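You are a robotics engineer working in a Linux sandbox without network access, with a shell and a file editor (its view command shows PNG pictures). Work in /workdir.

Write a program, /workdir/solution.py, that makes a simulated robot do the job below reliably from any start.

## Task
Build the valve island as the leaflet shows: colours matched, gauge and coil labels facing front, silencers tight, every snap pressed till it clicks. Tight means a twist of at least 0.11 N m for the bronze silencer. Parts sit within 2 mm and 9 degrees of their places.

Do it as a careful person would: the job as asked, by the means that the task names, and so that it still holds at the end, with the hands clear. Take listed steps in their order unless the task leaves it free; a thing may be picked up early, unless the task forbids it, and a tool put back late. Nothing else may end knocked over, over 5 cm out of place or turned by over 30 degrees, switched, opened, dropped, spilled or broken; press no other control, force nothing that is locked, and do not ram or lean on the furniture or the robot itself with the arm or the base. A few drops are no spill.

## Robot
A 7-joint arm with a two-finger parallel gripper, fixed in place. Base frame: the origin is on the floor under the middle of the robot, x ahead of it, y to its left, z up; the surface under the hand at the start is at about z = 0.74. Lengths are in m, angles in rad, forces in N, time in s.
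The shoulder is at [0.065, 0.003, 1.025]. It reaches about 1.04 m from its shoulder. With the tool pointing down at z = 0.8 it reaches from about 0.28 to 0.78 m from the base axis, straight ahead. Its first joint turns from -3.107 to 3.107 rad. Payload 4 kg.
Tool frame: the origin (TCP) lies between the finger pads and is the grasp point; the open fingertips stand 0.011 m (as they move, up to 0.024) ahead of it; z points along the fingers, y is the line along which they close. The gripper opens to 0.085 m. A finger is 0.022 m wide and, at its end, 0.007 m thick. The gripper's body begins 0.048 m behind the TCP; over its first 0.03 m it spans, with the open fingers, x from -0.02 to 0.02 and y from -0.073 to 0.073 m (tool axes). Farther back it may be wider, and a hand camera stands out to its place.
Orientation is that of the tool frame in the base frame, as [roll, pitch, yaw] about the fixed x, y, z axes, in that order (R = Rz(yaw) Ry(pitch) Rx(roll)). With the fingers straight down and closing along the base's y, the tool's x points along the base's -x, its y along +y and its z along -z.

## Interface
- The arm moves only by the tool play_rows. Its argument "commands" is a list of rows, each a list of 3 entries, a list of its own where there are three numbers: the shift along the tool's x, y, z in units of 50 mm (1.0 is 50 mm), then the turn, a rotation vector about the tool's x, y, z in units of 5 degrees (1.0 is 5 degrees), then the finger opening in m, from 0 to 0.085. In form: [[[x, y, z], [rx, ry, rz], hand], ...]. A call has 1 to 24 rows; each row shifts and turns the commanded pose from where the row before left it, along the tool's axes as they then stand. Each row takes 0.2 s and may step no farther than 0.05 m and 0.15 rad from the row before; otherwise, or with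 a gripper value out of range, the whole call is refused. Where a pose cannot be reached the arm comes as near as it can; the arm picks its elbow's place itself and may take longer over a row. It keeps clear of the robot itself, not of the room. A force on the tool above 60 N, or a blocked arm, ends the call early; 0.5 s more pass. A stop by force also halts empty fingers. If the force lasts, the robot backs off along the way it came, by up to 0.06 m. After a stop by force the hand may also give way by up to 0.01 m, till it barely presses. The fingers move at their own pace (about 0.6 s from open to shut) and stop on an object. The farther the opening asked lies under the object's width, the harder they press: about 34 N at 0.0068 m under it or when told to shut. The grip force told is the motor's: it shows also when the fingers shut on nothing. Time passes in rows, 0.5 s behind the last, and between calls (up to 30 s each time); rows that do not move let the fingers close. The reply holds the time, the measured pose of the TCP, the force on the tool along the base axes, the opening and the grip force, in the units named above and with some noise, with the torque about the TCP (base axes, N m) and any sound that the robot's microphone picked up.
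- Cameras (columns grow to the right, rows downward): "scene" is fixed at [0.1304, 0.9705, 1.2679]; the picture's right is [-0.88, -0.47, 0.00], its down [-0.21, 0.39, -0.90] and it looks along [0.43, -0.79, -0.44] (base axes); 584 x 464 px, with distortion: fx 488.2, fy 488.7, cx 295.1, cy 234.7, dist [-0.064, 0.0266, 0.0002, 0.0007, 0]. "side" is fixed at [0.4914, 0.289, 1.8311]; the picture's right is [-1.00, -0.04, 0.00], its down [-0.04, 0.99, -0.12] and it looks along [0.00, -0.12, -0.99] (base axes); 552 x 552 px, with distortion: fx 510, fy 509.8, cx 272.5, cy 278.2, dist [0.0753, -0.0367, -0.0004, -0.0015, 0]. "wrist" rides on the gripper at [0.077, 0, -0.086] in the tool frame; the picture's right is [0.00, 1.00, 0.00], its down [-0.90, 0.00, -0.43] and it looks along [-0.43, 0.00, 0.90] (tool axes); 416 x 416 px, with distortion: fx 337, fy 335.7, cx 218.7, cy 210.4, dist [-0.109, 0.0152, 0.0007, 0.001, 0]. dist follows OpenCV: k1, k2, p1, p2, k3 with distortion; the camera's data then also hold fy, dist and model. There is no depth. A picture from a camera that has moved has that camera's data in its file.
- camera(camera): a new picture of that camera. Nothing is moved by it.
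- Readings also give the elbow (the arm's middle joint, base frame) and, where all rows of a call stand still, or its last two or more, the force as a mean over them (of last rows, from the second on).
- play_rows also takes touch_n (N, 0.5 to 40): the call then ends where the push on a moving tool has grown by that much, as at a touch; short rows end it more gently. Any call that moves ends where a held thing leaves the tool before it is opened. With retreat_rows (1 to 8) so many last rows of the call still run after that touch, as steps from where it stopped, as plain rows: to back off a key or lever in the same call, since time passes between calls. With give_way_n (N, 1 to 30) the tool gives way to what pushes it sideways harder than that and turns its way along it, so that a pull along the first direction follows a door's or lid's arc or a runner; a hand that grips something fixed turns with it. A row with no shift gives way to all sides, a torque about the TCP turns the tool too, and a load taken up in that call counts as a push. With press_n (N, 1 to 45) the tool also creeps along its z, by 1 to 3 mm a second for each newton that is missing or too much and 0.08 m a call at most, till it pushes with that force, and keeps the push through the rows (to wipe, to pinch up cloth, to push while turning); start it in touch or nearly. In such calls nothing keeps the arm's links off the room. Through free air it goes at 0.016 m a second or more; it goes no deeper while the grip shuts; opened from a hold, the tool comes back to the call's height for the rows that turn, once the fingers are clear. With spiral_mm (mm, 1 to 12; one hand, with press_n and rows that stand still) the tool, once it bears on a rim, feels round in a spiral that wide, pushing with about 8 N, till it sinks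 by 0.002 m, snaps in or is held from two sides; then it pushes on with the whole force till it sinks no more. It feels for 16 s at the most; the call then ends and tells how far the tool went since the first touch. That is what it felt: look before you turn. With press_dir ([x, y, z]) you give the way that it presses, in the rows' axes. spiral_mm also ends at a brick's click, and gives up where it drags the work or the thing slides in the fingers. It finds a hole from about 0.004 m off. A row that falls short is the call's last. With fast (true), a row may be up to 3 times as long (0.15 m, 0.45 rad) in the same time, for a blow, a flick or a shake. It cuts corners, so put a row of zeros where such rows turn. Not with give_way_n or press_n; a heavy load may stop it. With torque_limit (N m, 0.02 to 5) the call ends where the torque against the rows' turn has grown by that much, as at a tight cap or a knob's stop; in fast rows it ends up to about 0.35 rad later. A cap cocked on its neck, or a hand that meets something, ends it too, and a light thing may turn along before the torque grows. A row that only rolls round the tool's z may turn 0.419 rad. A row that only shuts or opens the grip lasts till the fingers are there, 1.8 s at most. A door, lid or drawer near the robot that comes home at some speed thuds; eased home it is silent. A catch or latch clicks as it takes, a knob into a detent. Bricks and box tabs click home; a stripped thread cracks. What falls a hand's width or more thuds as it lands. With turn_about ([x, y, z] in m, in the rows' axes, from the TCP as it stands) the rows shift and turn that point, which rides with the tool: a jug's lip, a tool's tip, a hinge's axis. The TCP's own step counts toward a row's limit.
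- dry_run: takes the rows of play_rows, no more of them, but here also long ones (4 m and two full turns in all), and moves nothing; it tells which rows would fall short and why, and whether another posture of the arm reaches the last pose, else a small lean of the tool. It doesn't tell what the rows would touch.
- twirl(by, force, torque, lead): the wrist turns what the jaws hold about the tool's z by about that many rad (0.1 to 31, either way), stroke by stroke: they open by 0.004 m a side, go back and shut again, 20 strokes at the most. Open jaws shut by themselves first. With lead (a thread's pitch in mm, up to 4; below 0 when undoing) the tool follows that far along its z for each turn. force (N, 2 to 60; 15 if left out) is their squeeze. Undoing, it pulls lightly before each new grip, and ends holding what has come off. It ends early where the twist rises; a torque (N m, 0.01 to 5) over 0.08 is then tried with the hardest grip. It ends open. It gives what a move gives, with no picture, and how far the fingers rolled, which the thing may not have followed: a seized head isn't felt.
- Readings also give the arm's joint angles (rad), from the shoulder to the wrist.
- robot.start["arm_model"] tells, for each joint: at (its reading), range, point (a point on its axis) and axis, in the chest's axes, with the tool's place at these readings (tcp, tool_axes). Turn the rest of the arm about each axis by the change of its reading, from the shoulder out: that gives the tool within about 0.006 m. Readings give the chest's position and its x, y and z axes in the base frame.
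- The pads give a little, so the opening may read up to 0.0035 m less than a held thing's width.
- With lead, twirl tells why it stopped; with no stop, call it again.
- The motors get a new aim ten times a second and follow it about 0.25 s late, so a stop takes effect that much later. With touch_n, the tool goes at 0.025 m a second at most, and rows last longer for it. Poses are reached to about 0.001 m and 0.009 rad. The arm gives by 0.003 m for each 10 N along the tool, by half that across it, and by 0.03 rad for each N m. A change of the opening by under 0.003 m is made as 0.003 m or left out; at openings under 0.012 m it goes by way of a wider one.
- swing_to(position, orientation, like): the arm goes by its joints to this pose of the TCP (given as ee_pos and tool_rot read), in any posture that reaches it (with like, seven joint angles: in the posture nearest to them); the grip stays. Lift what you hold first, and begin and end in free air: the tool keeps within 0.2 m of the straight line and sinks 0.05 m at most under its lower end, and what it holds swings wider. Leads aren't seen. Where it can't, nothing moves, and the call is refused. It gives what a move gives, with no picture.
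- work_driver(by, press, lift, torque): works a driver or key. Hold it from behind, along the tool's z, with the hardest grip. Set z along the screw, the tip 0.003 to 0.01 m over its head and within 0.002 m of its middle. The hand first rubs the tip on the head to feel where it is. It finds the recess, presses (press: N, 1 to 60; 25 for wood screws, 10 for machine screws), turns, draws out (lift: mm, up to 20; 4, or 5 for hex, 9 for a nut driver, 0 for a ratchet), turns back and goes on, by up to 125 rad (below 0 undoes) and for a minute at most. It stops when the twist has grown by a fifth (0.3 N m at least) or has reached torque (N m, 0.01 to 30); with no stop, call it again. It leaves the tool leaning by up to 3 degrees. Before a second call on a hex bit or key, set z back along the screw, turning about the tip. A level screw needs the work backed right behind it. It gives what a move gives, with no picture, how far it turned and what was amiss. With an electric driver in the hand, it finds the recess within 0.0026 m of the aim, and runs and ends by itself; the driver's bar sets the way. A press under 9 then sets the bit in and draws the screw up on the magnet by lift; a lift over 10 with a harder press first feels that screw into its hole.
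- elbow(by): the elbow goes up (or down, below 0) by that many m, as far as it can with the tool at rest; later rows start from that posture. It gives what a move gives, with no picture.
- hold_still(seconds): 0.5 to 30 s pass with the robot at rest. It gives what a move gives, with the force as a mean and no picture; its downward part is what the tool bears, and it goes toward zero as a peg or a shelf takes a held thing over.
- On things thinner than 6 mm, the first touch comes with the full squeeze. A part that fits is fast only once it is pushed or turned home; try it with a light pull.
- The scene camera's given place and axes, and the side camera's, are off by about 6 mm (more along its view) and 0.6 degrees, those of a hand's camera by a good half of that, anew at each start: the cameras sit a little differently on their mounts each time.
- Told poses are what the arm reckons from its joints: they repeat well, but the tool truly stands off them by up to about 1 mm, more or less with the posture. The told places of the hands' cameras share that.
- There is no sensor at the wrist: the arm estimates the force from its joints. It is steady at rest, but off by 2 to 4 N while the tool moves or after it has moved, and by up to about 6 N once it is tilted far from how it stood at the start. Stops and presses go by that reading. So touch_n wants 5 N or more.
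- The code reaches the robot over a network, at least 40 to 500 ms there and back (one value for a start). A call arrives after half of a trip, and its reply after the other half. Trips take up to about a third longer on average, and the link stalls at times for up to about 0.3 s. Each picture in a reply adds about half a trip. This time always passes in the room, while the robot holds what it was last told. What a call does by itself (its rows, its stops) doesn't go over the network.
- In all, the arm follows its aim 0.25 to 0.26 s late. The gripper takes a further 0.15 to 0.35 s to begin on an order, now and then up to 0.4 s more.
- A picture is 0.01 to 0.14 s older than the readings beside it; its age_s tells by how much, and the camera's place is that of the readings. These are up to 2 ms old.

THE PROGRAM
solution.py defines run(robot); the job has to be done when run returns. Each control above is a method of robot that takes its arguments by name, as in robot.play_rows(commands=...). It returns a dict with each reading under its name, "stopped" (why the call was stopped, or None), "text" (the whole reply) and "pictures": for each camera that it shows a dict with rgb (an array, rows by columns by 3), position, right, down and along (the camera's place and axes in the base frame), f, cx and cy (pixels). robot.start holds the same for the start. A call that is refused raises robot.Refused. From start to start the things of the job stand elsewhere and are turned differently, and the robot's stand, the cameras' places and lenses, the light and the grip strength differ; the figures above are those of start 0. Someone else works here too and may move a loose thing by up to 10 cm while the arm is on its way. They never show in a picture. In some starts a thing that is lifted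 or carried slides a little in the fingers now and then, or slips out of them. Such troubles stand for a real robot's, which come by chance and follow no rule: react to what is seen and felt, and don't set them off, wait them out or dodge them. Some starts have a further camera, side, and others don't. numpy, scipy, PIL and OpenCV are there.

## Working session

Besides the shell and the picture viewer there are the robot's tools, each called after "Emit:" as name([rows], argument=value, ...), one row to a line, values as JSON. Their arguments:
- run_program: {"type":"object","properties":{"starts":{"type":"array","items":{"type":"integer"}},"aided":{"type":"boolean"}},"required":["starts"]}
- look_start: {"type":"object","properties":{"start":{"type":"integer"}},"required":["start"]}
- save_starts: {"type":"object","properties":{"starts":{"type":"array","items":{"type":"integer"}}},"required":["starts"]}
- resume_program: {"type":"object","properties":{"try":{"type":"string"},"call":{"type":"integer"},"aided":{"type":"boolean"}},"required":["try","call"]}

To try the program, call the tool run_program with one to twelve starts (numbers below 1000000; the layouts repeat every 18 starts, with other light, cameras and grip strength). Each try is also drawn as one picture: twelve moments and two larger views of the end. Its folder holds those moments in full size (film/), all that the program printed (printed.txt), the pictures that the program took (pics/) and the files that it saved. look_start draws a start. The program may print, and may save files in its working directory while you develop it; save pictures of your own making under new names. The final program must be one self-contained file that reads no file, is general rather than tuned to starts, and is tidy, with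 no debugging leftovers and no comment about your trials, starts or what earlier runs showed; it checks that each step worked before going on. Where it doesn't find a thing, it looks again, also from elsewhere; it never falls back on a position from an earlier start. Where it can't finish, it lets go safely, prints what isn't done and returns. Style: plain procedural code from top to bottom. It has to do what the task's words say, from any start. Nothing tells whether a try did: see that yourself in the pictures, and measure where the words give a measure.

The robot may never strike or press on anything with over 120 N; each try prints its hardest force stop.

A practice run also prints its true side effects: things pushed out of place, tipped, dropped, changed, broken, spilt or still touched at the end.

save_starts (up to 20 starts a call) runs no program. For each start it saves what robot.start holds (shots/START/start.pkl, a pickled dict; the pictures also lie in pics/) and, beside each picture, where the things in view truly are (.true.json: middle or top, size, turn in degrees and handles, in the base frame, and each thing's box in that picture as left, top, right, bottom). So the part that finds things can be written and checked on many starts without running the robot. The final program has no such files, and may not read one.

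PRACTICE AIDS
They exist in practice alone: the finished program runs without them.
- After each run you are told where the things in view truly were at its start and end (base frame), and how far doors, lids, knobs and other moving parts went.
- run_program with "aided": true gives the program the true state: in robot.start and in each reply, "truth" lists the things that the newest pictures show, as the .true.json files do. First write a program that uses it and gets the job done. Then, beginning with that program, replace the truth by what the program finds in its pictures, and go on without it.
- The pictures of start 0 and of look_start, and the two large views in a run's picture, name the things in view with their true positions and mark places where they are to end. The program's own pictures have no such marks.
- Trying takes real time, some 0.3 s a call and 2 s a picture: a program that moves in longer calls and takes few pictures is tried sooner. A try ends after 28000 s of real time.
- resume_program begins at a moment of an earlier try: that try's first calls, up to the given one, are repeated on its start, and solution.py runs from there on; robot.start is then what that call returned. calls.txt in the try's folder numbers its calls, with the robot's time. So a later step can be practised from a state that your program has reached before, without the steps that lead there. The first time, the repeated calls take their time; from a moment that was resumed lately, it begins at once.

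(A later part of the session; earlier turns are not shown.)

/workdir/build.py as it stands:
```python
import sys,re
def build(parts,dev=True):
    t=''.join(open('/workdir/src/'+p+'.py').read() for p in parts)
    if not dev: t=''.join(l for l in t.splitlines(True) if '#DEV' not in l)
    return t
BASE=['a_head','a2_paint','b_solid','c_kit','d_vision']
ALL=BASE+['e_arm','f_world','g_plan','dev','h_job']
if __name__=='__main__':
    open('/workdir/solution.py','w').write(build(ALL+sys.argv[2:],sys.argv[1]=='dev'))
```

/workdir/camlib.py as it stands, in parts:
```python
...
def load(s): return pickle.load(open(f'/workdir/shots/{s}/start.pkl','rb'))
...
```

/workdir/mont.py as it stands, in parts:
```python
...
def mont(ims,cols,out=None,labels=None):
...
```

View /workdir/runs/023_start662607/film.png

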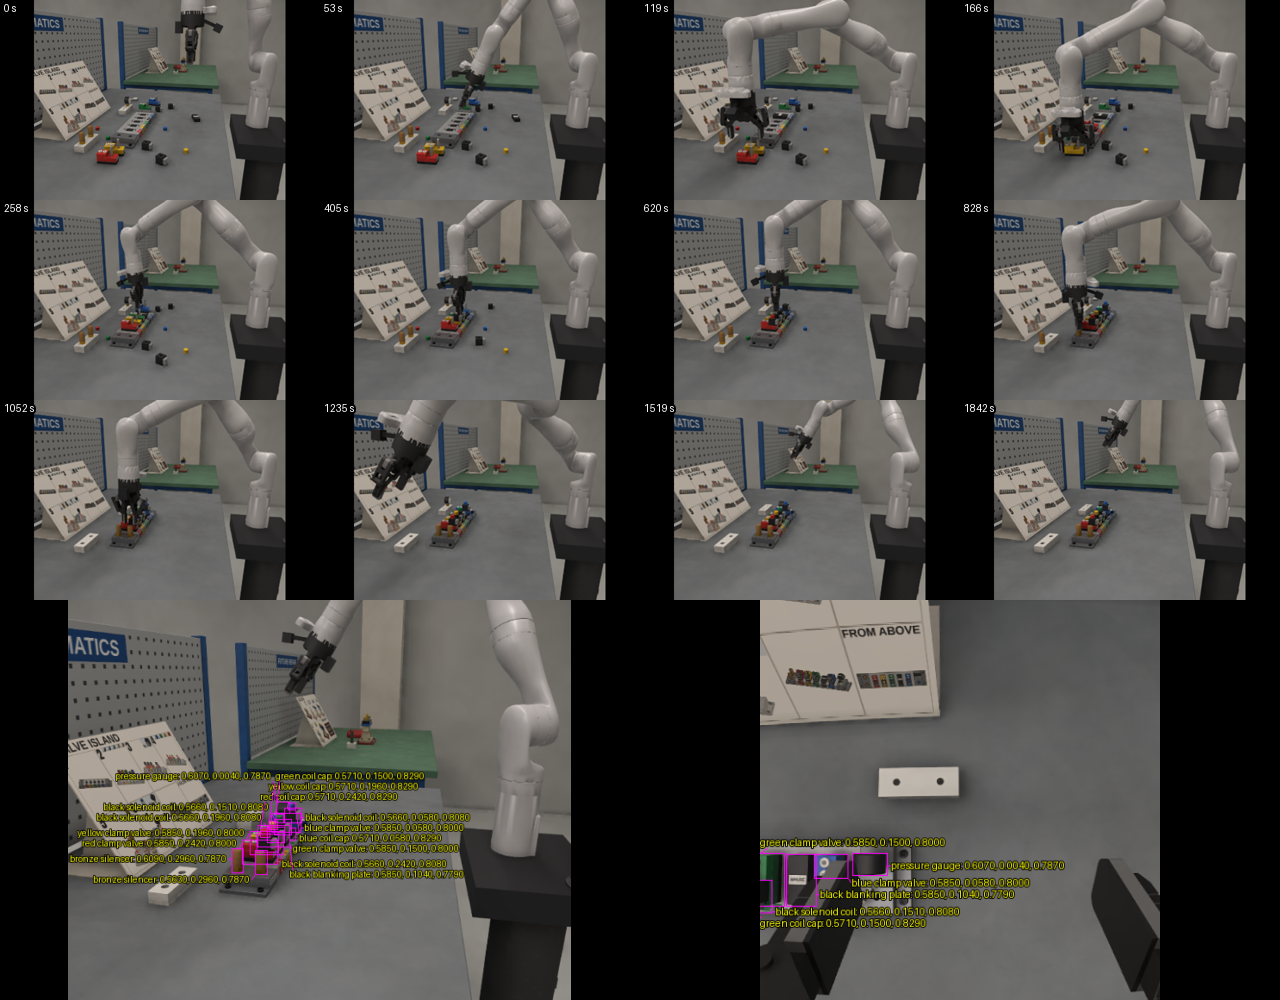

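```bash
cd /workdir && cp solution.py good_023_final.py && grep -n "twirl\|camera" runs/023_start662607/calls.txt | awk '{printf "%s:%ss(%s) ", $1,$2,substr($4,1,1)}' | sed 's/[0-9]*:\([0-9]*:\)/\1/g' | cut -c1-3000; echo; ls runs/023_start662607/pics | grep png | sort -n | tr '\n' ' '; cat mont.py; cat dv.py | head -60
```

```text
4:12.5s(c) 7:16.6s(c) 10:20.9s(c) 13:24.3s(c) 16:28.5s(c) 19:32.6s(c) 22:42.6s(c) 25:47.5s(c) 28:50.6s(c) 31:53.9s(c) 34:58.8s(c) 37:76.2s(c) 45:91.7s(c) 62:114.4s(c) 65:120.3s(c) 73:134.8s(c) 89:156.4s(c) 92:160.1s(c) 100:174.7s(c) 112:191.9s(c) 115:196.3s(c) 123:211.5s(c) 139:233.3s(c) 142:238.9s(c) 150:253.2s(c) 167:276.4s(c) 172:283.0s(c) 183:299.8s(c) 186:307.2s(c) 189:313.5s(c) 192:318.6s(c) 202:336.7s(c) 210:353.5s(c) 226:375.0s(c) 229:379.3s(c) 237:393.9s(c) 251:413.0s(c) 254:417.7s(c) 262:431.8s(c) 277:452.2s(c) 280:457.0s(c) 284:469.3s(c) 289:477.8s(c) 292:487.1s(c) 295:494.1s(c) 298:502.8s(c) 301:509.1s(c) 305:517.3s(c) 313:530.4s(c) 331:553.8s(c) 334:558.5s(c) 342:573.5s(c) 357:592.9s(c) 360:598.2s(c) 368:614.1s(c) 384:634.4s(c) 387:638.8s(c) 395:654.3s(c) 410:673.2s(c) 413:677.5s(c) 416:682.1s(c) 419:686.5s(c) 427:701.4s(c) 439:717.1s(c) 442:722.3s(c) 450:735.7s(c) 465:755.3s(c) 475:827.7s(t) 476:879.3s(t) 481:884.8s(c) 484:891.8s(c) 492:906.5s(c) 507:925.8s(c) 517:999.3s(t) 518:1051.0s(t) 523:1056.0s(c) 528:1063.8s(c) 531:1071.1s(c) 539:1089.0s(c) 552:1121.8s(c) 569:1160.1s(c) 572:1165.6s(c) 575:1171.0s(c) 581:1178.0s(c) 584:1183.3s(c) 587:1191.1s(c) 592:1199.4s(c) 595:1203.9s(c) 598:1208.5s(c) 601:1212.0s(c) 604:1216.6s(c) 607:1221.4s(c) 612:1227.3s(c) 615:1231.8s(c) 618:1236.6s(c) 621:1241.2s(c) 624:1245.7s(c) 628:1252.7s(c) 636:1265.3s(c) 650:1289.7s(c) 662:1305.9s(c) 667:1311.1s(c) 670:1315.9s(c) 673:1322.8s(c) 678:1330.5s(c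) 681:1334.8s(c) 684:1339.2s(c) 687:1342.9s(c) 690:1347.4s(c) 693:1351.9s(c) 698:1357.6s(c) 701:1362.0s(c) 704:1367.0s(c) 707:1371.7s(c) 710:1376.2s(c) 713:1386.9s(c) 718:1393.0s(c) 721:1397.8s(c) 724:1404.8s(c) 729:1412.3s(c) 732:1416.8s(c) 735:1421.2s(c) 738:1424.9s(c) 741:1429.4s(c) 744:1434.1s(c) 749:1439.8s(c) 752:1444.4s(c) 755:1449.3s(c) 758:1454.0s(c) 761:1458.6s(c) 764:1470.4s(c) 767:1477.1s(c) 770:1481.8s(c) 773:1488.8s(c) 778:1496.4s(c) 781:1500.7s(c) 784:1505.2s(c) 787:1508.8s(c) 790:1513.3s(c) 793:1517.9s(c) 798:1523.7s(c) 801:1528.0s(c) 804:1532.8s(c) 807:1537.5s(c) 810:1542.3s(c) 814:1547.8s(c) 817:1552.7s(c) 820:1559.7s(c) 825:1567.1s(c) 828:1571.6s(c) 831:1576.1s(c) 834:1579.7s(c) 837:1584.3s(c) 840:1589.0s(c) 845:1594.5s(c) 848:1598.9s(c) 851:1603.6s(c) 854:1608.1s(c) 857:1612.7s(c) 860:1621.6s(c) 865:1627.5s(c) 868:1632.5s(c) 871:1639.6s(c) 876:1647.0s(c) 879:1651.3s(c) 882:1655.9s(c) 885:1659.4s(c) 888:1663.9s(c) 891:1668.6s(c) 896:1674.3s(c) 899:1678.6s(c) 902:1683.5s(c) 905:1688.1s(c) 908:1693.2s(c) 912:1699.7s(c) 915:1704.6s(c) 918:1711.8s(c) 923:1719.8s(c) 926:1724.1s(c) 929:1728.7s(c) 932:1732.3s(c) 935:1736.7s(c) 938:1741.7s(c) 943:1747.4s(c) 946:1751.9s(c) 949:1756.6s(c) 952:1761.2s(c) 955:1765.7s(c) 959:1772.8s(c) 962:1777.6s(c) 965:1784.6s(c) 970:1792.2s(c) 973:1796.6s(c) 976:1801.0s(c) 979:1804.7s(c) 982:1809.2s(c) 985:1814.3s(c) 990:1819.9s(c) 993:1824.5s(c) 996:1829.2s(c) 999:1833.8s(c) 1002:1838.5s(c) 

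000_scene.png 000_side.png 000_wrist.png 005_wrist.png 009_wrist.png 013_wrist.png 016_wrist.png 020_wrist.png 024_wrist.png 028_wrist.png 032_wrist.png 035_wrist.png 039_wrist.png 043_wrist.png 047_wrist.png 057_wrist.png 077_wrist.png 081_wrist.png 091_wrist.png 110_wrist.png 113_wrist.png 123_wrist.png 136_wrist.png 140_wrist.png 149_wrist.png 167_wrist.png 170_wrist.png 179_wrist.png 198_wrist.png 203_wrist.png 215_wrist.png 219_wrist.png 222_wrist.png 225_wrist.png 236_wrist.png 245_wrist.png 262_wrist.png 265_wrist.png 274_wrist.png 289_wrist.png 292_wrist.png 301_wrist.png 317_wrist.png 320_wrist.png 324_wrist.png 330_wrist.png 333_wrist.png 336_wrist.png 340_wrist.png 343_wrist.png 347_wrist.png 356_wrist.png 374_wrist.png 378_wrist.png 386_wrist.png 402_wrist.png 405_wrist.png 413_wrist.png 430_wrist.png 433_wrist.png 442_wrist.png 457_wrist.png 460_wrist.png 463_wrist.png 466_wrist.png 475_wrist.png 487_wrist.png 490_wrist.png 499_wrist.png 514_wrist.png 533_wrist.png 536_wrist.png 544_wrist.png 560_wrist.png 578_wrist.png 583_wrist.png 586_wrist.png 594_wrist.png 608_wrist.png 625_wrist.png 628_wrist.png 631_wrist.png 638_wrist.png 641_wrist.png 644_wrist.png 649_wrist.png 652_wrist.png 655_wrist.png 658_wrist.png 661_wrist.png 664_wrist.png 669_wrist.png 672_wrist.png 676_wrist.png 679_wrist.png 682_wrist.png 686_wrist.png 694_wrist.png 708_wrist.png 721_wrist.png 726_wrist.png 729_wrist.png 732_wrist.png 737_wrist.png 740_wrist.png 743_wrist.png 746_wrist.png 749_wrist.png 752_wrist.png 757_wrist.png 760_wrist.png 763_wrist.png 767_wrist.png 770_wrist.png 773_wrist.png 778_wrist.png 781_wrist.png 784_wrist.png 789_wrist.png 792_wrist.png 795_wrist.png 798_wrist.png 801_wrist.png 804_wrist.png 809_wrist.png 813_wrist.png 816_wrist.png 819_wrist.png 822_wrist.png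 825_wrist.png 828_wrist.png 831_wrist.png 834_wrist.png 839_wrist.png 842_wrist.png 845_wrist.png 848_wrist.png 851_wrist.png 854_wrist.png 860_wrist.png 863_wrist.png 866_wrist.png 869_wrist.png 872_wrist.png 876_wrist.png 879_wrist.png 882_wrist.png 887_wrist.png 890_wrist.png 893_wrist.png 896_wrist.png 899_wrist.png 902_wrist.png 907_wrist.png 910_wrist.png 914_wrist.png 917_wrist.png 920_wrist.png 923_wrist.png 928_wrist.png 931_wrist.png 934_wrist.png 939_wrist.png 942_wrist.png 945_wrist.png 948_wrist.png 951_wrist.png 954_wrist.png 959_wrist.png 962_wrist.png 965_wrist.png 969_wrist.png 972_wrist.png 976_wrist.png 979_wrist.png 982_wrist.png 987_wrist.png 990_wrist.png 993_wrist.png 996_wrist.png 999_wrist.png 1002_wrist.png 1007_wrist.png 1010_wrist.png 1013_wrist.png 1016_wrist.png 1019_wrist.png 1023_wrist.png 1027_wrist.png 1030_wrist.png 1035_wrist.png 1038_wrist.png 1041_wrist.png 1044_wrist.png 1047_wrist.png 1050_wrist.png 1055_wrist.png 1058_wrist.png 1061_wrist.png 1064_wrist.png 1067_wrist.png import cv2,numpy as np,sys
def mont(ims,cols,out=None,labels=None):
    h=max(i.shape[0] for i in ims); w=max(i.shape[1] for i in ims)
    rows=(len(ims)+cols-1)//cols
    M=np.zeros((rows*h,cols*w,3),np.uint8)
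    for k,i in enumerate(ims):
        if i.ndim==2: i=cv2.cvtColor(i,cv2.COLOR_GRAY2BGR)
        i=i.copy()
        if labels: cv2.putText(i,str(labels[k]),(3,14),0,0.5,(0,255,255),1)
        M[k//cols*h:k//cols*h+i.shape[0],k%cols*w:k%cols*w+i.shape[1]]=i
    if out: cv2.imwrite(out,M)
    return M
import pickle
def show(run,names,cols,out='v/a.png',f=1.5,flip=True,crop=None):
    ims=[]
    for n in names:
        p=pickle.load(open(f'{run}/{n}.pkl','rb'))
        if isinstance(p,tuple): p=p[0]
        i=p['rgb'][:,:,::-1]
        if flip: i=i[::-1,::-1]
        if crop: i=i[crop[1]:crop[3],crop[0]:crop[2]]
        i=np.clip((i/255.)**0.8*280,0,255).astype(np.uint8)
        ims.append(cv2.resize(i,None,fx=f,fy=f,interpolation=cv2.INTER_CUBIC))
    mont(ims,cols,out,names)
import os; os.environ['OPENBLAS_NUM_THREADS']='1'
import sys,glob,pickle; sys.path.insert(0,'/workdir')
from build import BASE, ALL
from mont import mont
_parts=BASE+['e_arm']+[p for p in ['f_world','g_plan','h_job'] if os.path.exists(f'/workdir/src/{p}.py')]
for _p in _parts: exec(compile(open(f'/workdir/src/{_p}.py').read(),f'/workdir/src/{_p}.py','exec'))
np.set_printoptions(suppress=True,precision=4,linewidth=170)
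DEV={'tag':''}
def log(*a): print(*a)
def last(k=-1): return sorted(glob.glob('/workdir/runs/*'))[k]
def rundir(n): return glob.glob(f'/workdir/runs/{n:03d}_*')[0]
def lv(run,n,camera=None):
    d=pickle.load(open(f'{run}/v{n:03d}.pkl','rb'));v=make_view(d['picture']);v['tool']=d['tool'];v['pose']=d['tool']@(d['camera'] if camera is None else camera)
    v['hand']=[{'shape':hand_shape(d['width']),'pose':d['tool']}];v['d']=d;v['n']=n
    return v
def img(v,f=2): 
    return cv2.resize(np.clip((v['d']['picture']['rgb'][:,:,::-1]/255)**.8*270,0,255).astype(np.uint8),None,fx=f,fy=f,interpolation=cv2.INTER_CUBIC)
def wire(v,things,others=None,f=2,im=None,col=(0,255,0)):
    im=img(v,f) if im is None else im; eye=v['pose'][:3,3]
    for t in things:
        s,a=t['shape'],t['pose'];tw=carry_points(inverse(a),eye)-s['edge']
        l,r=np.sum(tw*s['edge_left'],1)>0,np.sum(tw*s['edge_right'],1)>0
        P=carry_points(a,s['edge'][np.where(s['edge_smooth'],l!=r,l|r)])
        d=cast(things+(others or []),eye,unit(P-eye))[0]
        for p in project(v,P[d>np.linalg.norm(P-eye,axis=1)-.3e-3]):
            q=np.round((p+.5)*f-.5).astype(int)
            if 0<=q[0]<im.shape[1] and 0<=q[1]<im.shape[0]: im[q[1],q[0]]=col; im[q[1]-1,q[0]]=col
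    return im
def load_world(v):
    d=v['d']; STATE.update(things=list_things() if 'things' not in STATE else STATE['things'],bench=d['bench'],camera=d['camera'],held=None,tool=d['tool'],clicks=0,pops=0,pictures=v["n"],width=d['width'])
    if 'shoulder' not in STATE: measure_arm(pickle.load(open('/workdir/shots/0/start.pkl','rb')))
    for k,(p,s,f,fa) in d['world'].items(): STATE['things'][k].update(pose=p,sure=s,fixed=f,fallen=fa)
    if d['held']:
        STATE['held']=STATE['things'][d['held'][0]]; STATE['held']['in_hand']=d['held'][1]
    weigh_colours(v); return v
def shot(run,n,f=1.5,wires=True,crop=None):
    v=load_world(lv(run,n)); th=known()
    if STATE['held']: th=th+[dict(STATE['held'],pose=v['tool']@STATE['held']['in_hand'])]
    im=wire(v,th,v['hand'],f=f) if wires else img(v,f)
    if crop: im=im[int(crop[1]*f):int(crop[3]*f),int(crop[0]*f):int(crop[2]*f)]
    return im
def shots(run,ns,cols=3,f=1.5,wires=True,crop=None,out='/workdir/v/a.png'):
    if isinstance(run,str) and '/' not in run: run='/workdir/runs/'+run
    mont([shot(run,n,f,wires,crop) for n in ns],cols,out,ns)
```

```bash
cd /workdir && cat > pm.py <<'E'
import sys, cv2, numpy as np
from mont import mont
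run=sys.argv[1]; cols=int(sys.argv[2]); f=float(sys.argv[3]); ns=sys.argv[4:]
ims=[cv2.resize(np.clip((cv2.imread(f'runs/{run}/pics/{int(n):03d}_wrist.png')/255)**.8*270,0,255).astype(np.uint8),None,fx=f,fy=f,interpolation=cv2.INTER_CUBIC) for n in ns]
mont(ims,cols,'v/a.png',ns)
E
python pm.py 023_start662607 3 1.25 583 586 594 608 625 628 631 638 641
```

```text
(no output)
```

View /workdir/v/a.png

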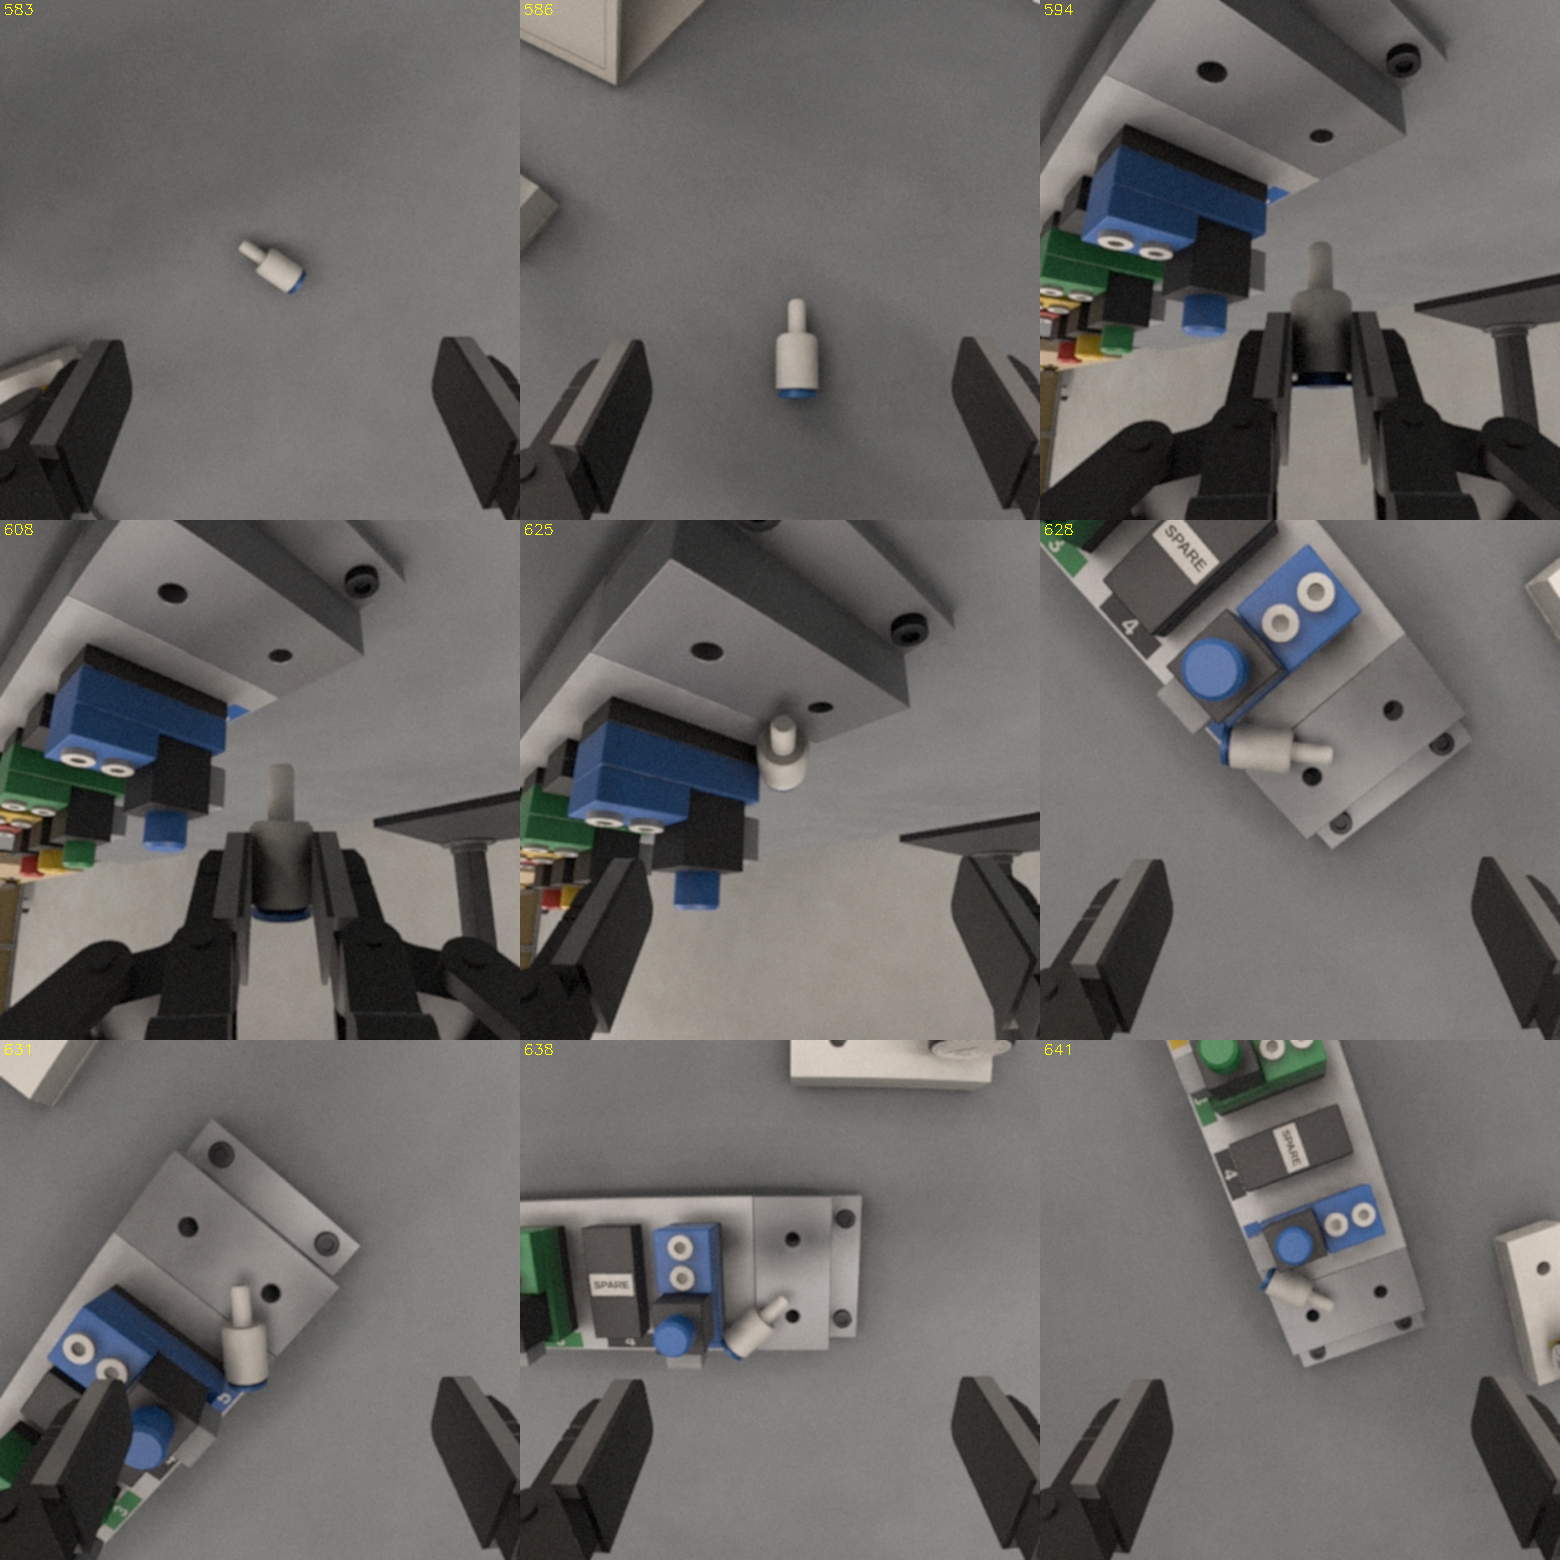

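```bash
cd /workdir && python - <<'E'
import glob,json,numpy as np
for run,tx,ty in [('023_start20012',0.621,-0.05),('023_start20015',0.571,0.2)]:
    fs=sorted(glob.glob(f'runs/{run}/pics/*_wrist.json'), key=lambda s:int(s.split('/')[-1].split('_')[0]))
    print(run)
    out=[]
    for f in fs:
        d=json.load(open(f)); p=np.array(d['position'])
        out.append(f"{f.split('/')[-1].split('_')[0]}:{p[0]:.2f},{p[1]:.2f},{p[2]:.2f}")
    print('  '.join(out[45:]))
E
```

```text
023_start20012
349:0.41,-0.29,0.88  352:0.59,-0.34,1.01  355:0.53,-0.28,0.95  364:0.61,-0.41,0.92  372:0.70,-0.14,0.97  384:0.70,-0.14,0.95  387:0.53,-0.24,0.94  390:0.37,-0.29,0.89  395:0.62,-0.29,0.92  403:0.70,-0.05,0.97  419:0.70,-0.05,0.95  422:0.83,-0.03,0.92  430:0.70,0.04,0.95  445:0.70,0.04,0.96  448:0.60,0.33,0.92  456:0.70,-0.00,0.96  473:0.70,-0.00,0.96  476:0.43,-0.30,0.92  484:0.70,-0.05,0.95  502:0.70,-0.05,0.96  505:0.66,-0.01,1.00  508:0.65,-0.09,1.00  512:0.70,-0.06,1.01  515:0.79,-0.15,0.92  519:0.71,-0.14,0.95  528:0.50,0.33,0.87  540:0.57,0.23,1.01  543:0.50,0.32,0.88  547:0.50,0.22,0.95  550:0.50,0.32,0.88  553:0.50,0.22,0.95  562:0.59,0.28,0.88  573:0.57,0.23,1.01  576:0.57,0.24,0.92  584:0.70,-0.05,0.95  601:0.70,-0.05,0.96  604:0.56,-0.02,0.92  612:0.70,-0.16,0.95  629:0.69,-0.16,0.96  632:0.81,0.12,0.95  640:0.71,0.11,0.97  651:0.71,0.11,0.95  668:0.65,0.02,0.94  672:0.81,0.19,0.95  680:0.66,0.08,0.97  692:0.66,0.08,0.96  704:0.59,0.02,0.94  709:0.48,-0.21,0.95  718:0.61,-0.33,0.87  730:0.61,-0.33,0.84  743:0.69,-0.22,0.95  746:0.81,-0.28,0.96  754:0.71,-0.20,0.98  767:0.70,-0.20,0.96
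023_start20015
346:0.65,0.11,0.95  349:0.75,0.20,0.92  357:0.64,0.33,0.95  374:0.64,0.33,0.96  377:0.73,0.32,0.92  386:0.64,0.29,0.95  402:0.64,0.29,0.96  406:0.36,0.36,0.92  414:0.65,0.22,0.95  432:0.65,0.22,0.96  435:0.58,0.25,1.01  438:0.61,0.18,1.00  442:0.64,0.23,1.01  445:0.51,0.12,0.92  449:0.56,0.08,0.88  459:0.45,0.25,0.92  468:0.65,0.13,0.95  480:0.65,0.13,0.96  485:0.49,0.27,1.02  489:0.52,0.29,0.95  492:0.58,0.26,0.92  495:0.52,0.29,0.95  499:0.58,0.26,0.92  502:0.52,0.29,0.95  505:0.58,0.25,0.92  510:0.52,0.29,0.95  518:0.53,0.38,0.88  530:0.49,0.34,1.01  533:0.50,0.35,0.92  541:0.65,0.22,0.95  555:0.65,0.22,0.96  558:0.76,0.40,0.95  566:0.65,0.37,0.97  581:0.65,0.37,0.95  597:0.67,0.39,0.94  600:0.76,0.45,0.95  608:0.59,0.39,0.97  623:0.59,0.39,0.95  640:0.56,0.27,0.94  643:0.80,0.19,0.92  652:0.49,0.25,0.93  663:0.42,0.32,0.95  672:0.66,-0.04,0.87  689:0.65,-0.04,0.84  702:0.64,0.05,0.95  705:0.79,-0.03,0.94  713:0.69,0.06,0.96  728:0.69,0.05,0.94
```

```bash
cd /workdir && python pm.py 023_start20012 3 1.25 476 484 502 505 508 512 && cp v/a.png v/b.png && python pm.py 023_start20015 3 1.25 406 414 432 435 438 442 && python - <<'E'
import cv2,numpy as np
cv2.imwrite('/workdir/v/a.png',cv2.resize(np.vstack([cv2.imread('/workdir/v/b.png'),cv2.imread('/workdir/v/a.png')]),None,fx=0.85,fy=0.85,interpolation=cv2.INTER_AREA))
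E
```

```text
(no output)
```

View /workdir/v/a.png

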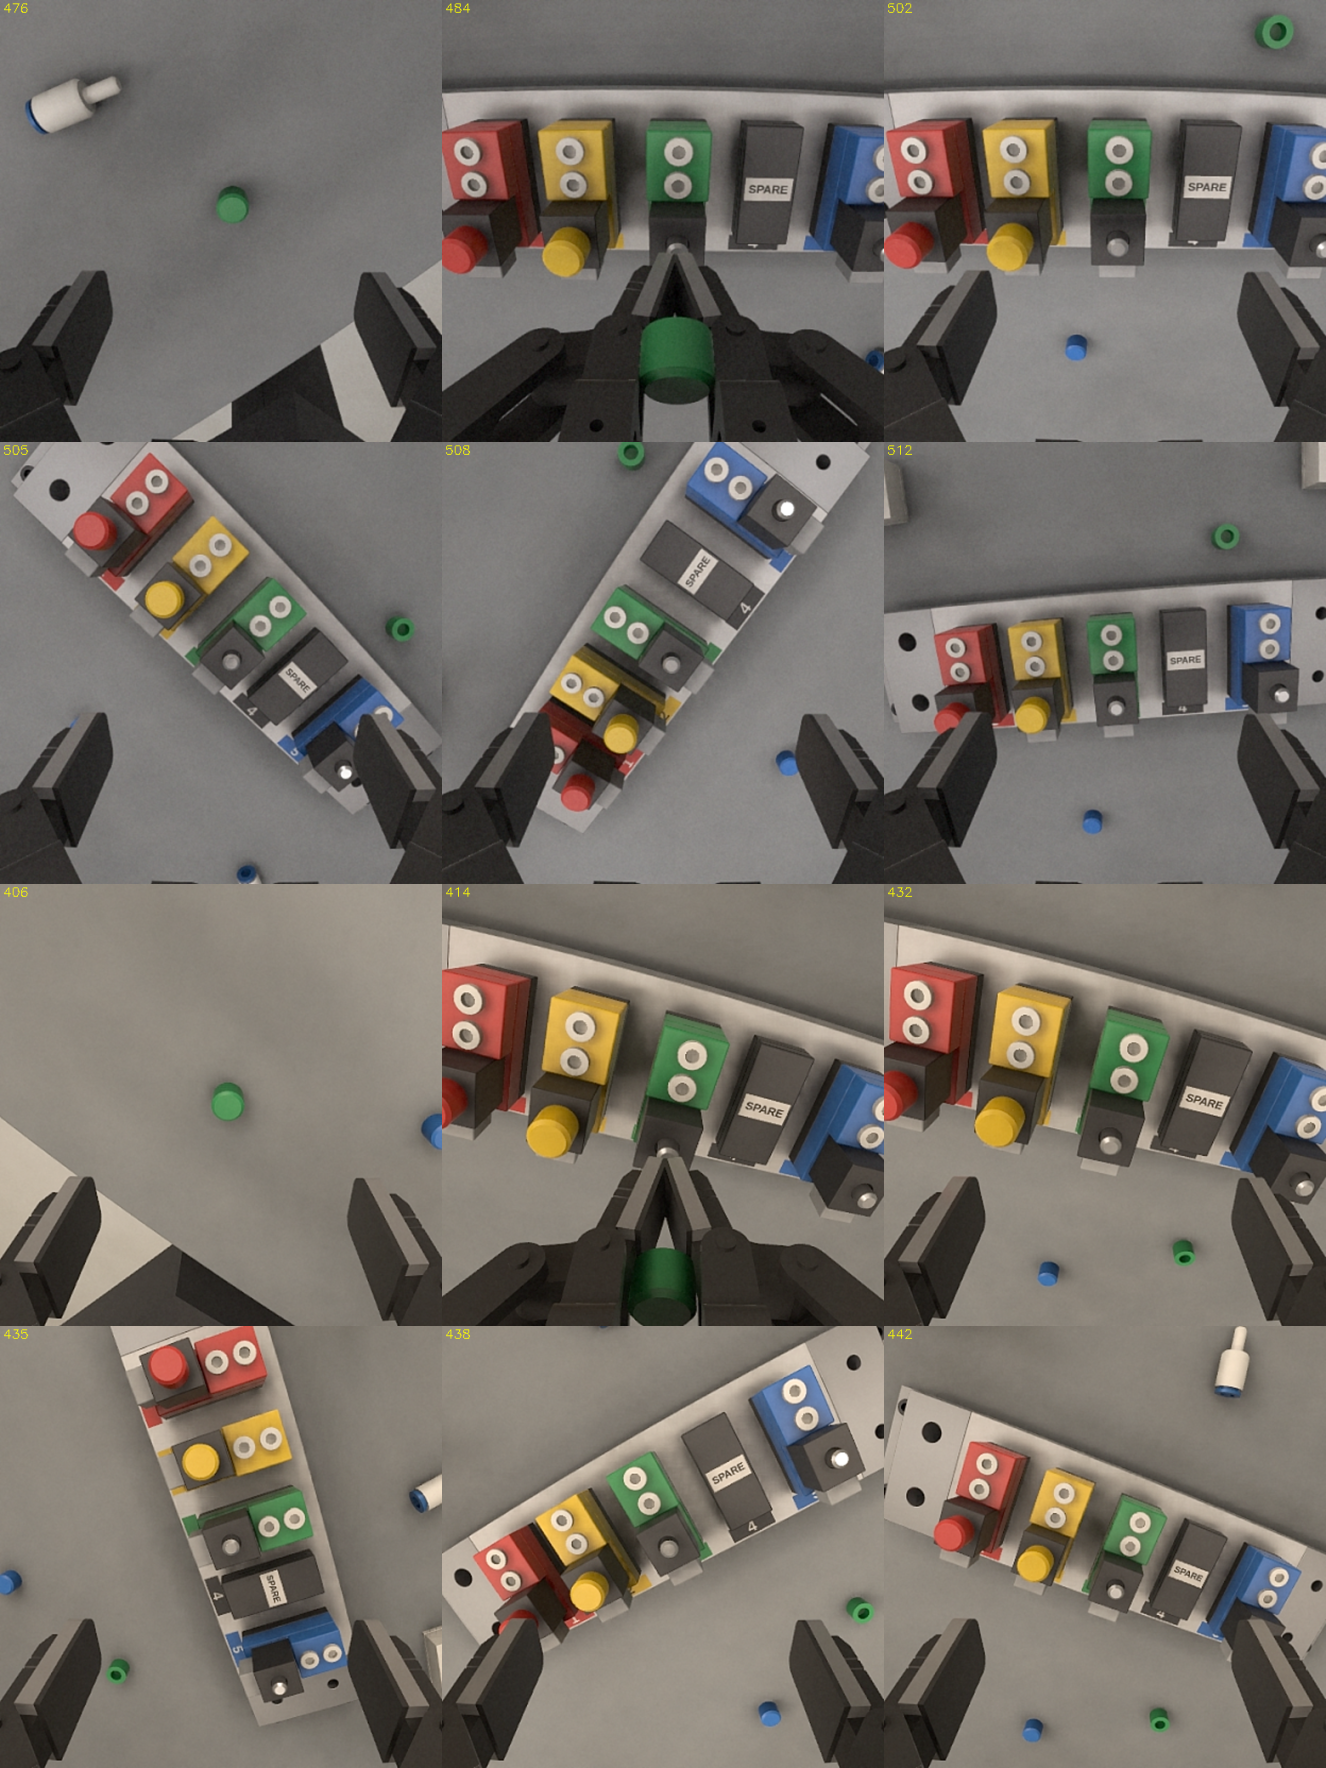

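```bash
cd /workdir && python build.py dev && cat src/dev.py && cat lg.sh && grep -n "DEV" src/h_job.py | cut -c1-170
```

```text
import pickle, time  #DEV
DEV = {"n": 0, "tag": "", "t0": time.time(), "truth": {}}  #DEV
def dev_reading(r):  #DEV
    DEV["reply"] = r  #DEV
    if r.get("heard") or (r.get("stopped") and "changed by as much as was asked" not in r["stopped"]): log("   .", r.get("heard") or "", (r.get("stopped") or "")[:150], "w", r["width"], r["ee_pos"])  #DEV
def dev_keep(picture, view):  #DEV
    DEV["n"] += 1; view["n"] = DEV["n"]  #DEV
    world = {k: (t["pose"], t["sure"], t["fixed"], t["fallen"]) for k, t in STATE.get("things", {}).items()}  #DEV
    pickle.dump(dict(picture=picture, tool=view["tool"], width=STATE["width"], camera=STATE["camera"], truth=DEV.get("cam", {}).get("truth"), world=world, held=(STATE["held"]["name"], STATE["held"].get("in_hand")) if STATE.get("held") else None, bench=STATE.get("bench"), t=DEV["reply"]["t"], joints=DEV["reply"].get("joint angles")), open(f"v{DEV['n']:03d}.pkl", "wb"))  #DEV
def log(*a):  #DEV
    with np.printoptions(suppress=True, precision=4, linewidth=200):  #DEV
        print(f"[{DEV['reply']['t']:.0f}s v{DEV['n']}]", *a, file=DEV.setdefault("f", open("log.txt", "a")), flush=True)  #DEV
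def tell(tag, goal=None):  #DEV
    r = DEV["reply"]  #DEV
    skip = ("t", "ee_pos", "tool_rot", "ft_force", "ft_torque", "width", "finger_force", "joint angles", "elbow", "chest position", "chest axes", "text", "pictures", "truth", "joints allow a turn about the tool's z of", "mean force", "heard")  #DEV
    log("   ", tag, ((STATE["tool"] - goal)[:3, 3] / MM).round(1) if goal is not None else "", "F", np.round(r["ft_force"]), "w", round(r["width"] / MM, 1), r["finger_force"], {k: v for k, v in r.items() if k not in skip and not k.startswith("stopped") and v is not None} or "", "stop" if r.get("stopped") else "")  #DEV
def ecs(t): return "e/c/s " + " ".join(f"{t[k]:.2f}" for k in ("edges", "colours", "seen"))  #DEV
def dev_accept(thing, t):  #DEV
    log("  found", thing["name"], middle_of(t), "up", t["pose"][2, :3].round(2), "yaw", round(np.arctan2(t["pose"][1, 0], t["pose"][0, 0]) / DEG), ecs(t))  #DEV
def dev_lost(thing, t):  #DEV
    log("  lost", thing["name"], middle_of(t), ecs(t))  #DEV
def dev_tool(a): return f"h{heading_of(a) / DEG:.0f} l{np.arcsin(np.clip(a[2, 0], -1, 1)) / DEG:.0f}"  #DEV
def dev_plan(thing, p):  #DEV
    tip = carry_points(p["grasp"], [0, 0, tip_reach(p["width"])]) / MM  #DEV
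    log("  plan", thing["name"], middle_of(thing), f"cost {p['cost']:.1f} w{p['width'] / MM:.0f} tip", tip.round(), dev_tool(p["from"] @ p["grasp"]), f"o{p['opening'] / MM:.0f} ->", "home" if p["home"] else (p["to"][:3, 3].round(2), p["to"][2, :3].round(1)), dev_tool(p["to"] @ p["grasp"]), f"o{p['release'] / MM:.0f}")  #DEV
def dev_grip(thing, trial, view, edges, alls):  #DEV
    a = inverse(view["tool"]) @ trial["pose"]; m = thing["shape"]["middle"]  #DEV
    log("  grip", round(edges, 2), ((carry_points(a, m) - carry_points(thing["in_hand"], m)) / MM).round(1), (turn_of(a @ inverse(thing["in_hand"])) / DEG).round(1), "w", STATE["width"], np.round(alls, 2))  #DEV
def dev_check(thing, t):  #DEV
    log("  check", ecs(t), ((middle_of(t) - middle_of(thing)) / MM).round(1), (turn_of(t["pose"] @ inverse(thing["pose"])) / DEG).round(1))  #DEV
#!/bin/bash
# lg.sh run [pattern]
grep -v "eased\|  down\| shut\|before\| aim\|changed by as much" /workdir/runs/$1/log.txt | cut -c1-${W:-190}
100:                dev_check(dict(thing, pose=at), trial)  #DEV
103:        log("  not seated:")  #DEV
104:        dev_check(dict(thing, pose=at), best)  #DEV
139:            dev_plan(thing, plan)  #DEV
164:            dev_plan(thing, plan)  #DEV
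183:    tell("down", tool)  #DEV
185:    tell("shut", tool)  #DEV
200:    tell("pull", before)  #DEV
207:    tell("eased")  #DEV
229:    dev_grip(thing, trial, view, merit, [t[0] for t in trials])  #DEV
245:    tell("set down", tool)  #DEV
255:    log("  aim", round(edges, 2), shift / MM)  #DEV
264:        tell("before", tool)  #DEV
266:    tell("touch", tool)  #DEV
268:    tell("bears", tool)  #DEV
273:        tell("spiral", tool)  #DEV
283:            tell(f"press {force}")  #DEV
325:        tell("fingertips", tool)  #DEV
342:        tell("twirl", tool)  #DEV
434:            log("make_safe", trouble)  #DEV
447:            log("==", seat["name"])  #DEV
450:            log("TROUBLE", seat["name"], trouble, "" if isinstance(trouble, Trouble) else __import__("traceback").format_exc())  #DEV
473:    log("END", undone)  #DEV
```

Emit:
run_program(starts=[662607,20012,20015], aided=false)

```text
start 662607: the program ran to its end; ended at 1206 s after 611 calls; force stops 0; side effects: none; picture: runs/024_start662607/film.png
truly, at the start (base frame, m): black solenoid coil middle [0.417, 0.407, 0.754], turned -114.0 degrees; black solenoid coil middle [0.488, 0.326, 0.754], turned -96.0 degrees; black solenoid coil middle [0.541, -0.088, 0.754], turned -88.0 degrees; black solenoid coil middle [0.483, -0.15, 0.754], turned -76.0 degrees; red clamp valve middle [0.59, 0.438, 0.769], turned -84.0 degrees; red coil cap middle [0.748, 0.209, 0.747], turned -34.0 degrees; yellow clamp valve middle [0.588, 0.386, 0.769], turned -80.0 degrees; yellow coil cap middle [0.35, 0.32, 0.747], turned 32.0 degrees; green clamp valve middle [0.617, -0.085, 0.769], turned -101.0 degrees; green coil cap middle [0.662, 0.286, 0.747], turned 120.0 degrees; blue clamp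 valve middle [0.592, -0.197, 0.769], turned -107.0 degrees; blue coil cap middle [0.46, 0.146, 0.747], turned -71.0 degrees; black blanking plate middle [0.338, -0.01, 0.748], turned -162.0 degrees; bronze silencer middle [0.715, 0.38, 0.78], turned -90.0 degrees; bronze silencer middle [0.715, 0.32, 0.78], turned -90.0 degrees; pressure gauge middle [0.715, -0.08, 0.781], turned -90.0 degrees
truly, at the end (base frame, m): black solenoid coil middle [0.566, 0.196, 0.808], turned -90.0 degrees; black solenoid coil middle [0.566, 0.242, 0.808], turned -91.0 degrees; black solenoid coil middle [0.566, 0.15, 0.808], turned -90.0 degrees; black solenoid coil middle [0.566, 0.058, 0.808], turned -91.0 degrees; red clamp valve middle [0.585, 0.242, 0.8], turned -90.0 degrees; red coil cap middle [0.571, 0.242, 0.829], turned -19.0 degrees; yellow clamp valve middle [0.585, 0.196, 0.8], turned -90.0 degrees; yellow coil cap middle [0.571, 0.196, 0.829], turned 2.0 degrees; green clamp valve middle [0.585, 0.15, 0.8], turned -90.0 degrees; green coil cap middle [0.571, 0.15, 0.829], turned 106.0 degrees; blue clamp valve middle [0.585, 0.058, 0.8], turned -90.0 degrees; blue coil cap middle [0.571, 0.058, 0.829], turned -90.0 degrees; black blanking plate middle [0.585, 0.104, 0.779], turned -90.0 degrees; bronze silencer middle [0.563, 0.296, 0.787], turned -56.0 degrees; bronze silencer middle [0.609, 0.296, 0.787], turned -83.0 degrees; pressure gauge middle [0.607, 0.004, 0.787], turned -90.0 degrees
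Blanking plate: it slipped out of the fingers.
The valve island is built.

start 20012: the program ran to its end; ended at 1093 s after 577 calls; force stops 0; side effects: none; picture: runs/024_start20012/film.png
truly, at the start (base frame, m): black solenoid coil middle [0.478, 0.148, 0.754], turned -54.0 degrees; black solenoid coil middle [0.601, 0.213, 0.754], turned -108.0 degrees; black solenoid coil middle [0.521, -0.294, 0.754], turned -90.0 degrees; black solenoid coil middle [0.535, -0.376, 0.754], turned -114.0 degrees; red clamp valve middle [0.792, 0.255, 0.769], turned -123.0 degrees; red coil cap middle [0.756, -0.029, 0.747], turned 60.0 degrees; yellow clamp valve middle [0.678, 0.166, 0.769], turned -130.0 degrees; yellow coil cap middle [0.537, 0.29, 0.747], turned -174.0 degrees; green clamp valve middle [0.66, -0.278, 0.769], turned -82.0 degrees; green coil cap middle [0.371, -0.25, 0.747], turned -78.0 degrees; blue clamp valve middle [0.708, -0.395, 0.754], turned 5.0 degrees; blue coil cap middle [0.483, -0.019, 0.747], turned -142.0 degrees; black blanking plate middle [0.546, -0.112, 0.748], turned -119.0 degrees; bronze silencer middle [0.765, 0.18, 0.78], turned -90.0 degrees; bronze silencer middle [0.765, 0.12, 0.78], turned -90.0 degrees; pressure gauge middle [0.765, -0.28, 0.781], turned -90.0 degrees
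truly, at the end (base frame, m): black solenoid coil middle [0.616, -0.004, 0.808], turned -90.0 degrees; black solenoid coil middle [0.616, 0.042, 0.808], turned -90.0 degrees; black solenoid coil middle [0.616, -0.05, 0.808], turned -90.0 degrees; black solenoid coil middle [0.616, -0.143, 0.808], turned -90.0 degrees; red clamp valve middle [0.635, 0.042, 0.8], turned -90.0 degrees; red coil cap middle [0.621, 0.042, 0.829], turned 60.0 degrees; yellow clamp valve middle [0.635, -0.004, 0.8], turned -89.0 degrees; yellow coil cap middle [0.621, -0.004, 0.829], turned 157.0 degrees; green clamp valve middle [0.635, -0.05, 0.8], turned -90.0 degrees; green coil cap middle [0.621, -0.05, 0.829], turned -32.0 degrees; blue clamp valve middle [0.635, -0.142, 0.8], turned -90.0 degrees; blue coil cap middle [0.621, -0.142, 0.829], turned -156.0 degrees; black blanking plate middle [0.635, -0.096, 0.779], turned -90.0 degrees; bronze silencer middle [0.613, 0.096, 0.787], turned -111.0 degrees; bronze silencer middle [0.659, 0.096, 0.787], turned -84.0 degrees; pressure gauge middle [0.657, -0.196, 0.787], turned -90.0 degrees
Red valve: it slipped out of the fingers.
The valve island is built.

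start 20015: the program ran to its end; ended at 1225 s after 555 calls; force stops 0; side effects: none; picture: runs/024_start20015/film.png
truly, at the start (base frame, m): black solenoid coil middle [0.439, 0.492, 0.754], turned -117.0 degrees; black solenoid coil middle [0.387, 0.381, 0.754], turned -97.0 degrees; black solenoid coil middle [0.488, -0.053, 0.754], turned -123.0 degrees; black solenoid coil middle [0.487, 0.004, 0.754], turned -165.0 degrees; red clamp valve middle [0.597, 0.536, 0.769], turned -99.0 degrees; red coil cap middle [0.673, 0.178, 0.747], turned 159.0 degrees; yellow clamp valve middle [0.631, 0.458, 0.754], turned 73.0 degrees; yellow coil cap middle [0.667, 0.276, 0.747], turned 107.0 degrees; green clamp valve middle [0.633, -0.029, 0.769], turned -90.0 degrees; green coil cap middle [0.307, 0.306, 0.747], turned 66.0 degrees; blue clamp valve middle [0.641, -0.11, 0.769], turned -120.0 degrees; blue coil cap middle [0.382, 0.208, 0.747], turned 39.0 degrees; black blanking plate middle [0.657, 0.061, 0.748], turned -167.0 degrees; bronze silencer middle [0.715, 0.43, 0.78], turned -90.0 degrees; bronze silencer middle [0.715, 0.37, 0.78], turned -90.0 degrees; pressure gauge middle [0.715, -0.03, 0.781], turned -90.0 degrees
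truly, at the end (base frame, m): black solenoid coil middle [0.566, 0.2, 0.808], turned -90.0 degrees; black solenoid coil middle [0.566, 0.292, 0.808], turned -90.0 degrees; black solenoid coil middle [0.566, 0.108, 0.808], turned -90.0 degrees; black solenoid coil middle [0.566, 0.246, 0.808], turned -90.0 degrees; red clamp valve middle [0.585, 0.292, 0.8], turned -90.0 degrees; red coil cap middle [0.571, 0.292, 0.829], turned 173.0 degrees; yellow clamp valve middle [0.585, 0.246, 0.8], turned -90.0 degrees; yellow coil cap middle [0.571, 0.246, 0.829], turned 107.0 degrees; green clamp valve middle [0.585, 0.2, 0.8], turned -90.0 degrees; green coil cap middle [0.571, 0.2, 0.829], turned 37.0 degrees; blue clamp valve middle [0.585, 0.108, 0.8], turned -90.0 degrees; blue coil cap middle [0.571, 0.108, 0.829], turned 25.0 degrees; black blanking plate middle [0.585, 0.154, 0.779], turned -90.0 degrees; bronze silencer middle [0.563, 0.346, 0.787], turned -71.0 degrees; bronze silencer middle [0.609, 0.346, 0.787], turned -91.0 degrees; pressure gauge middle [0.607, 0.054, 0.787], turned -90.0 degrees
Coil on the green valve: the fingers did not shut on it.
The valve island is built.
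```

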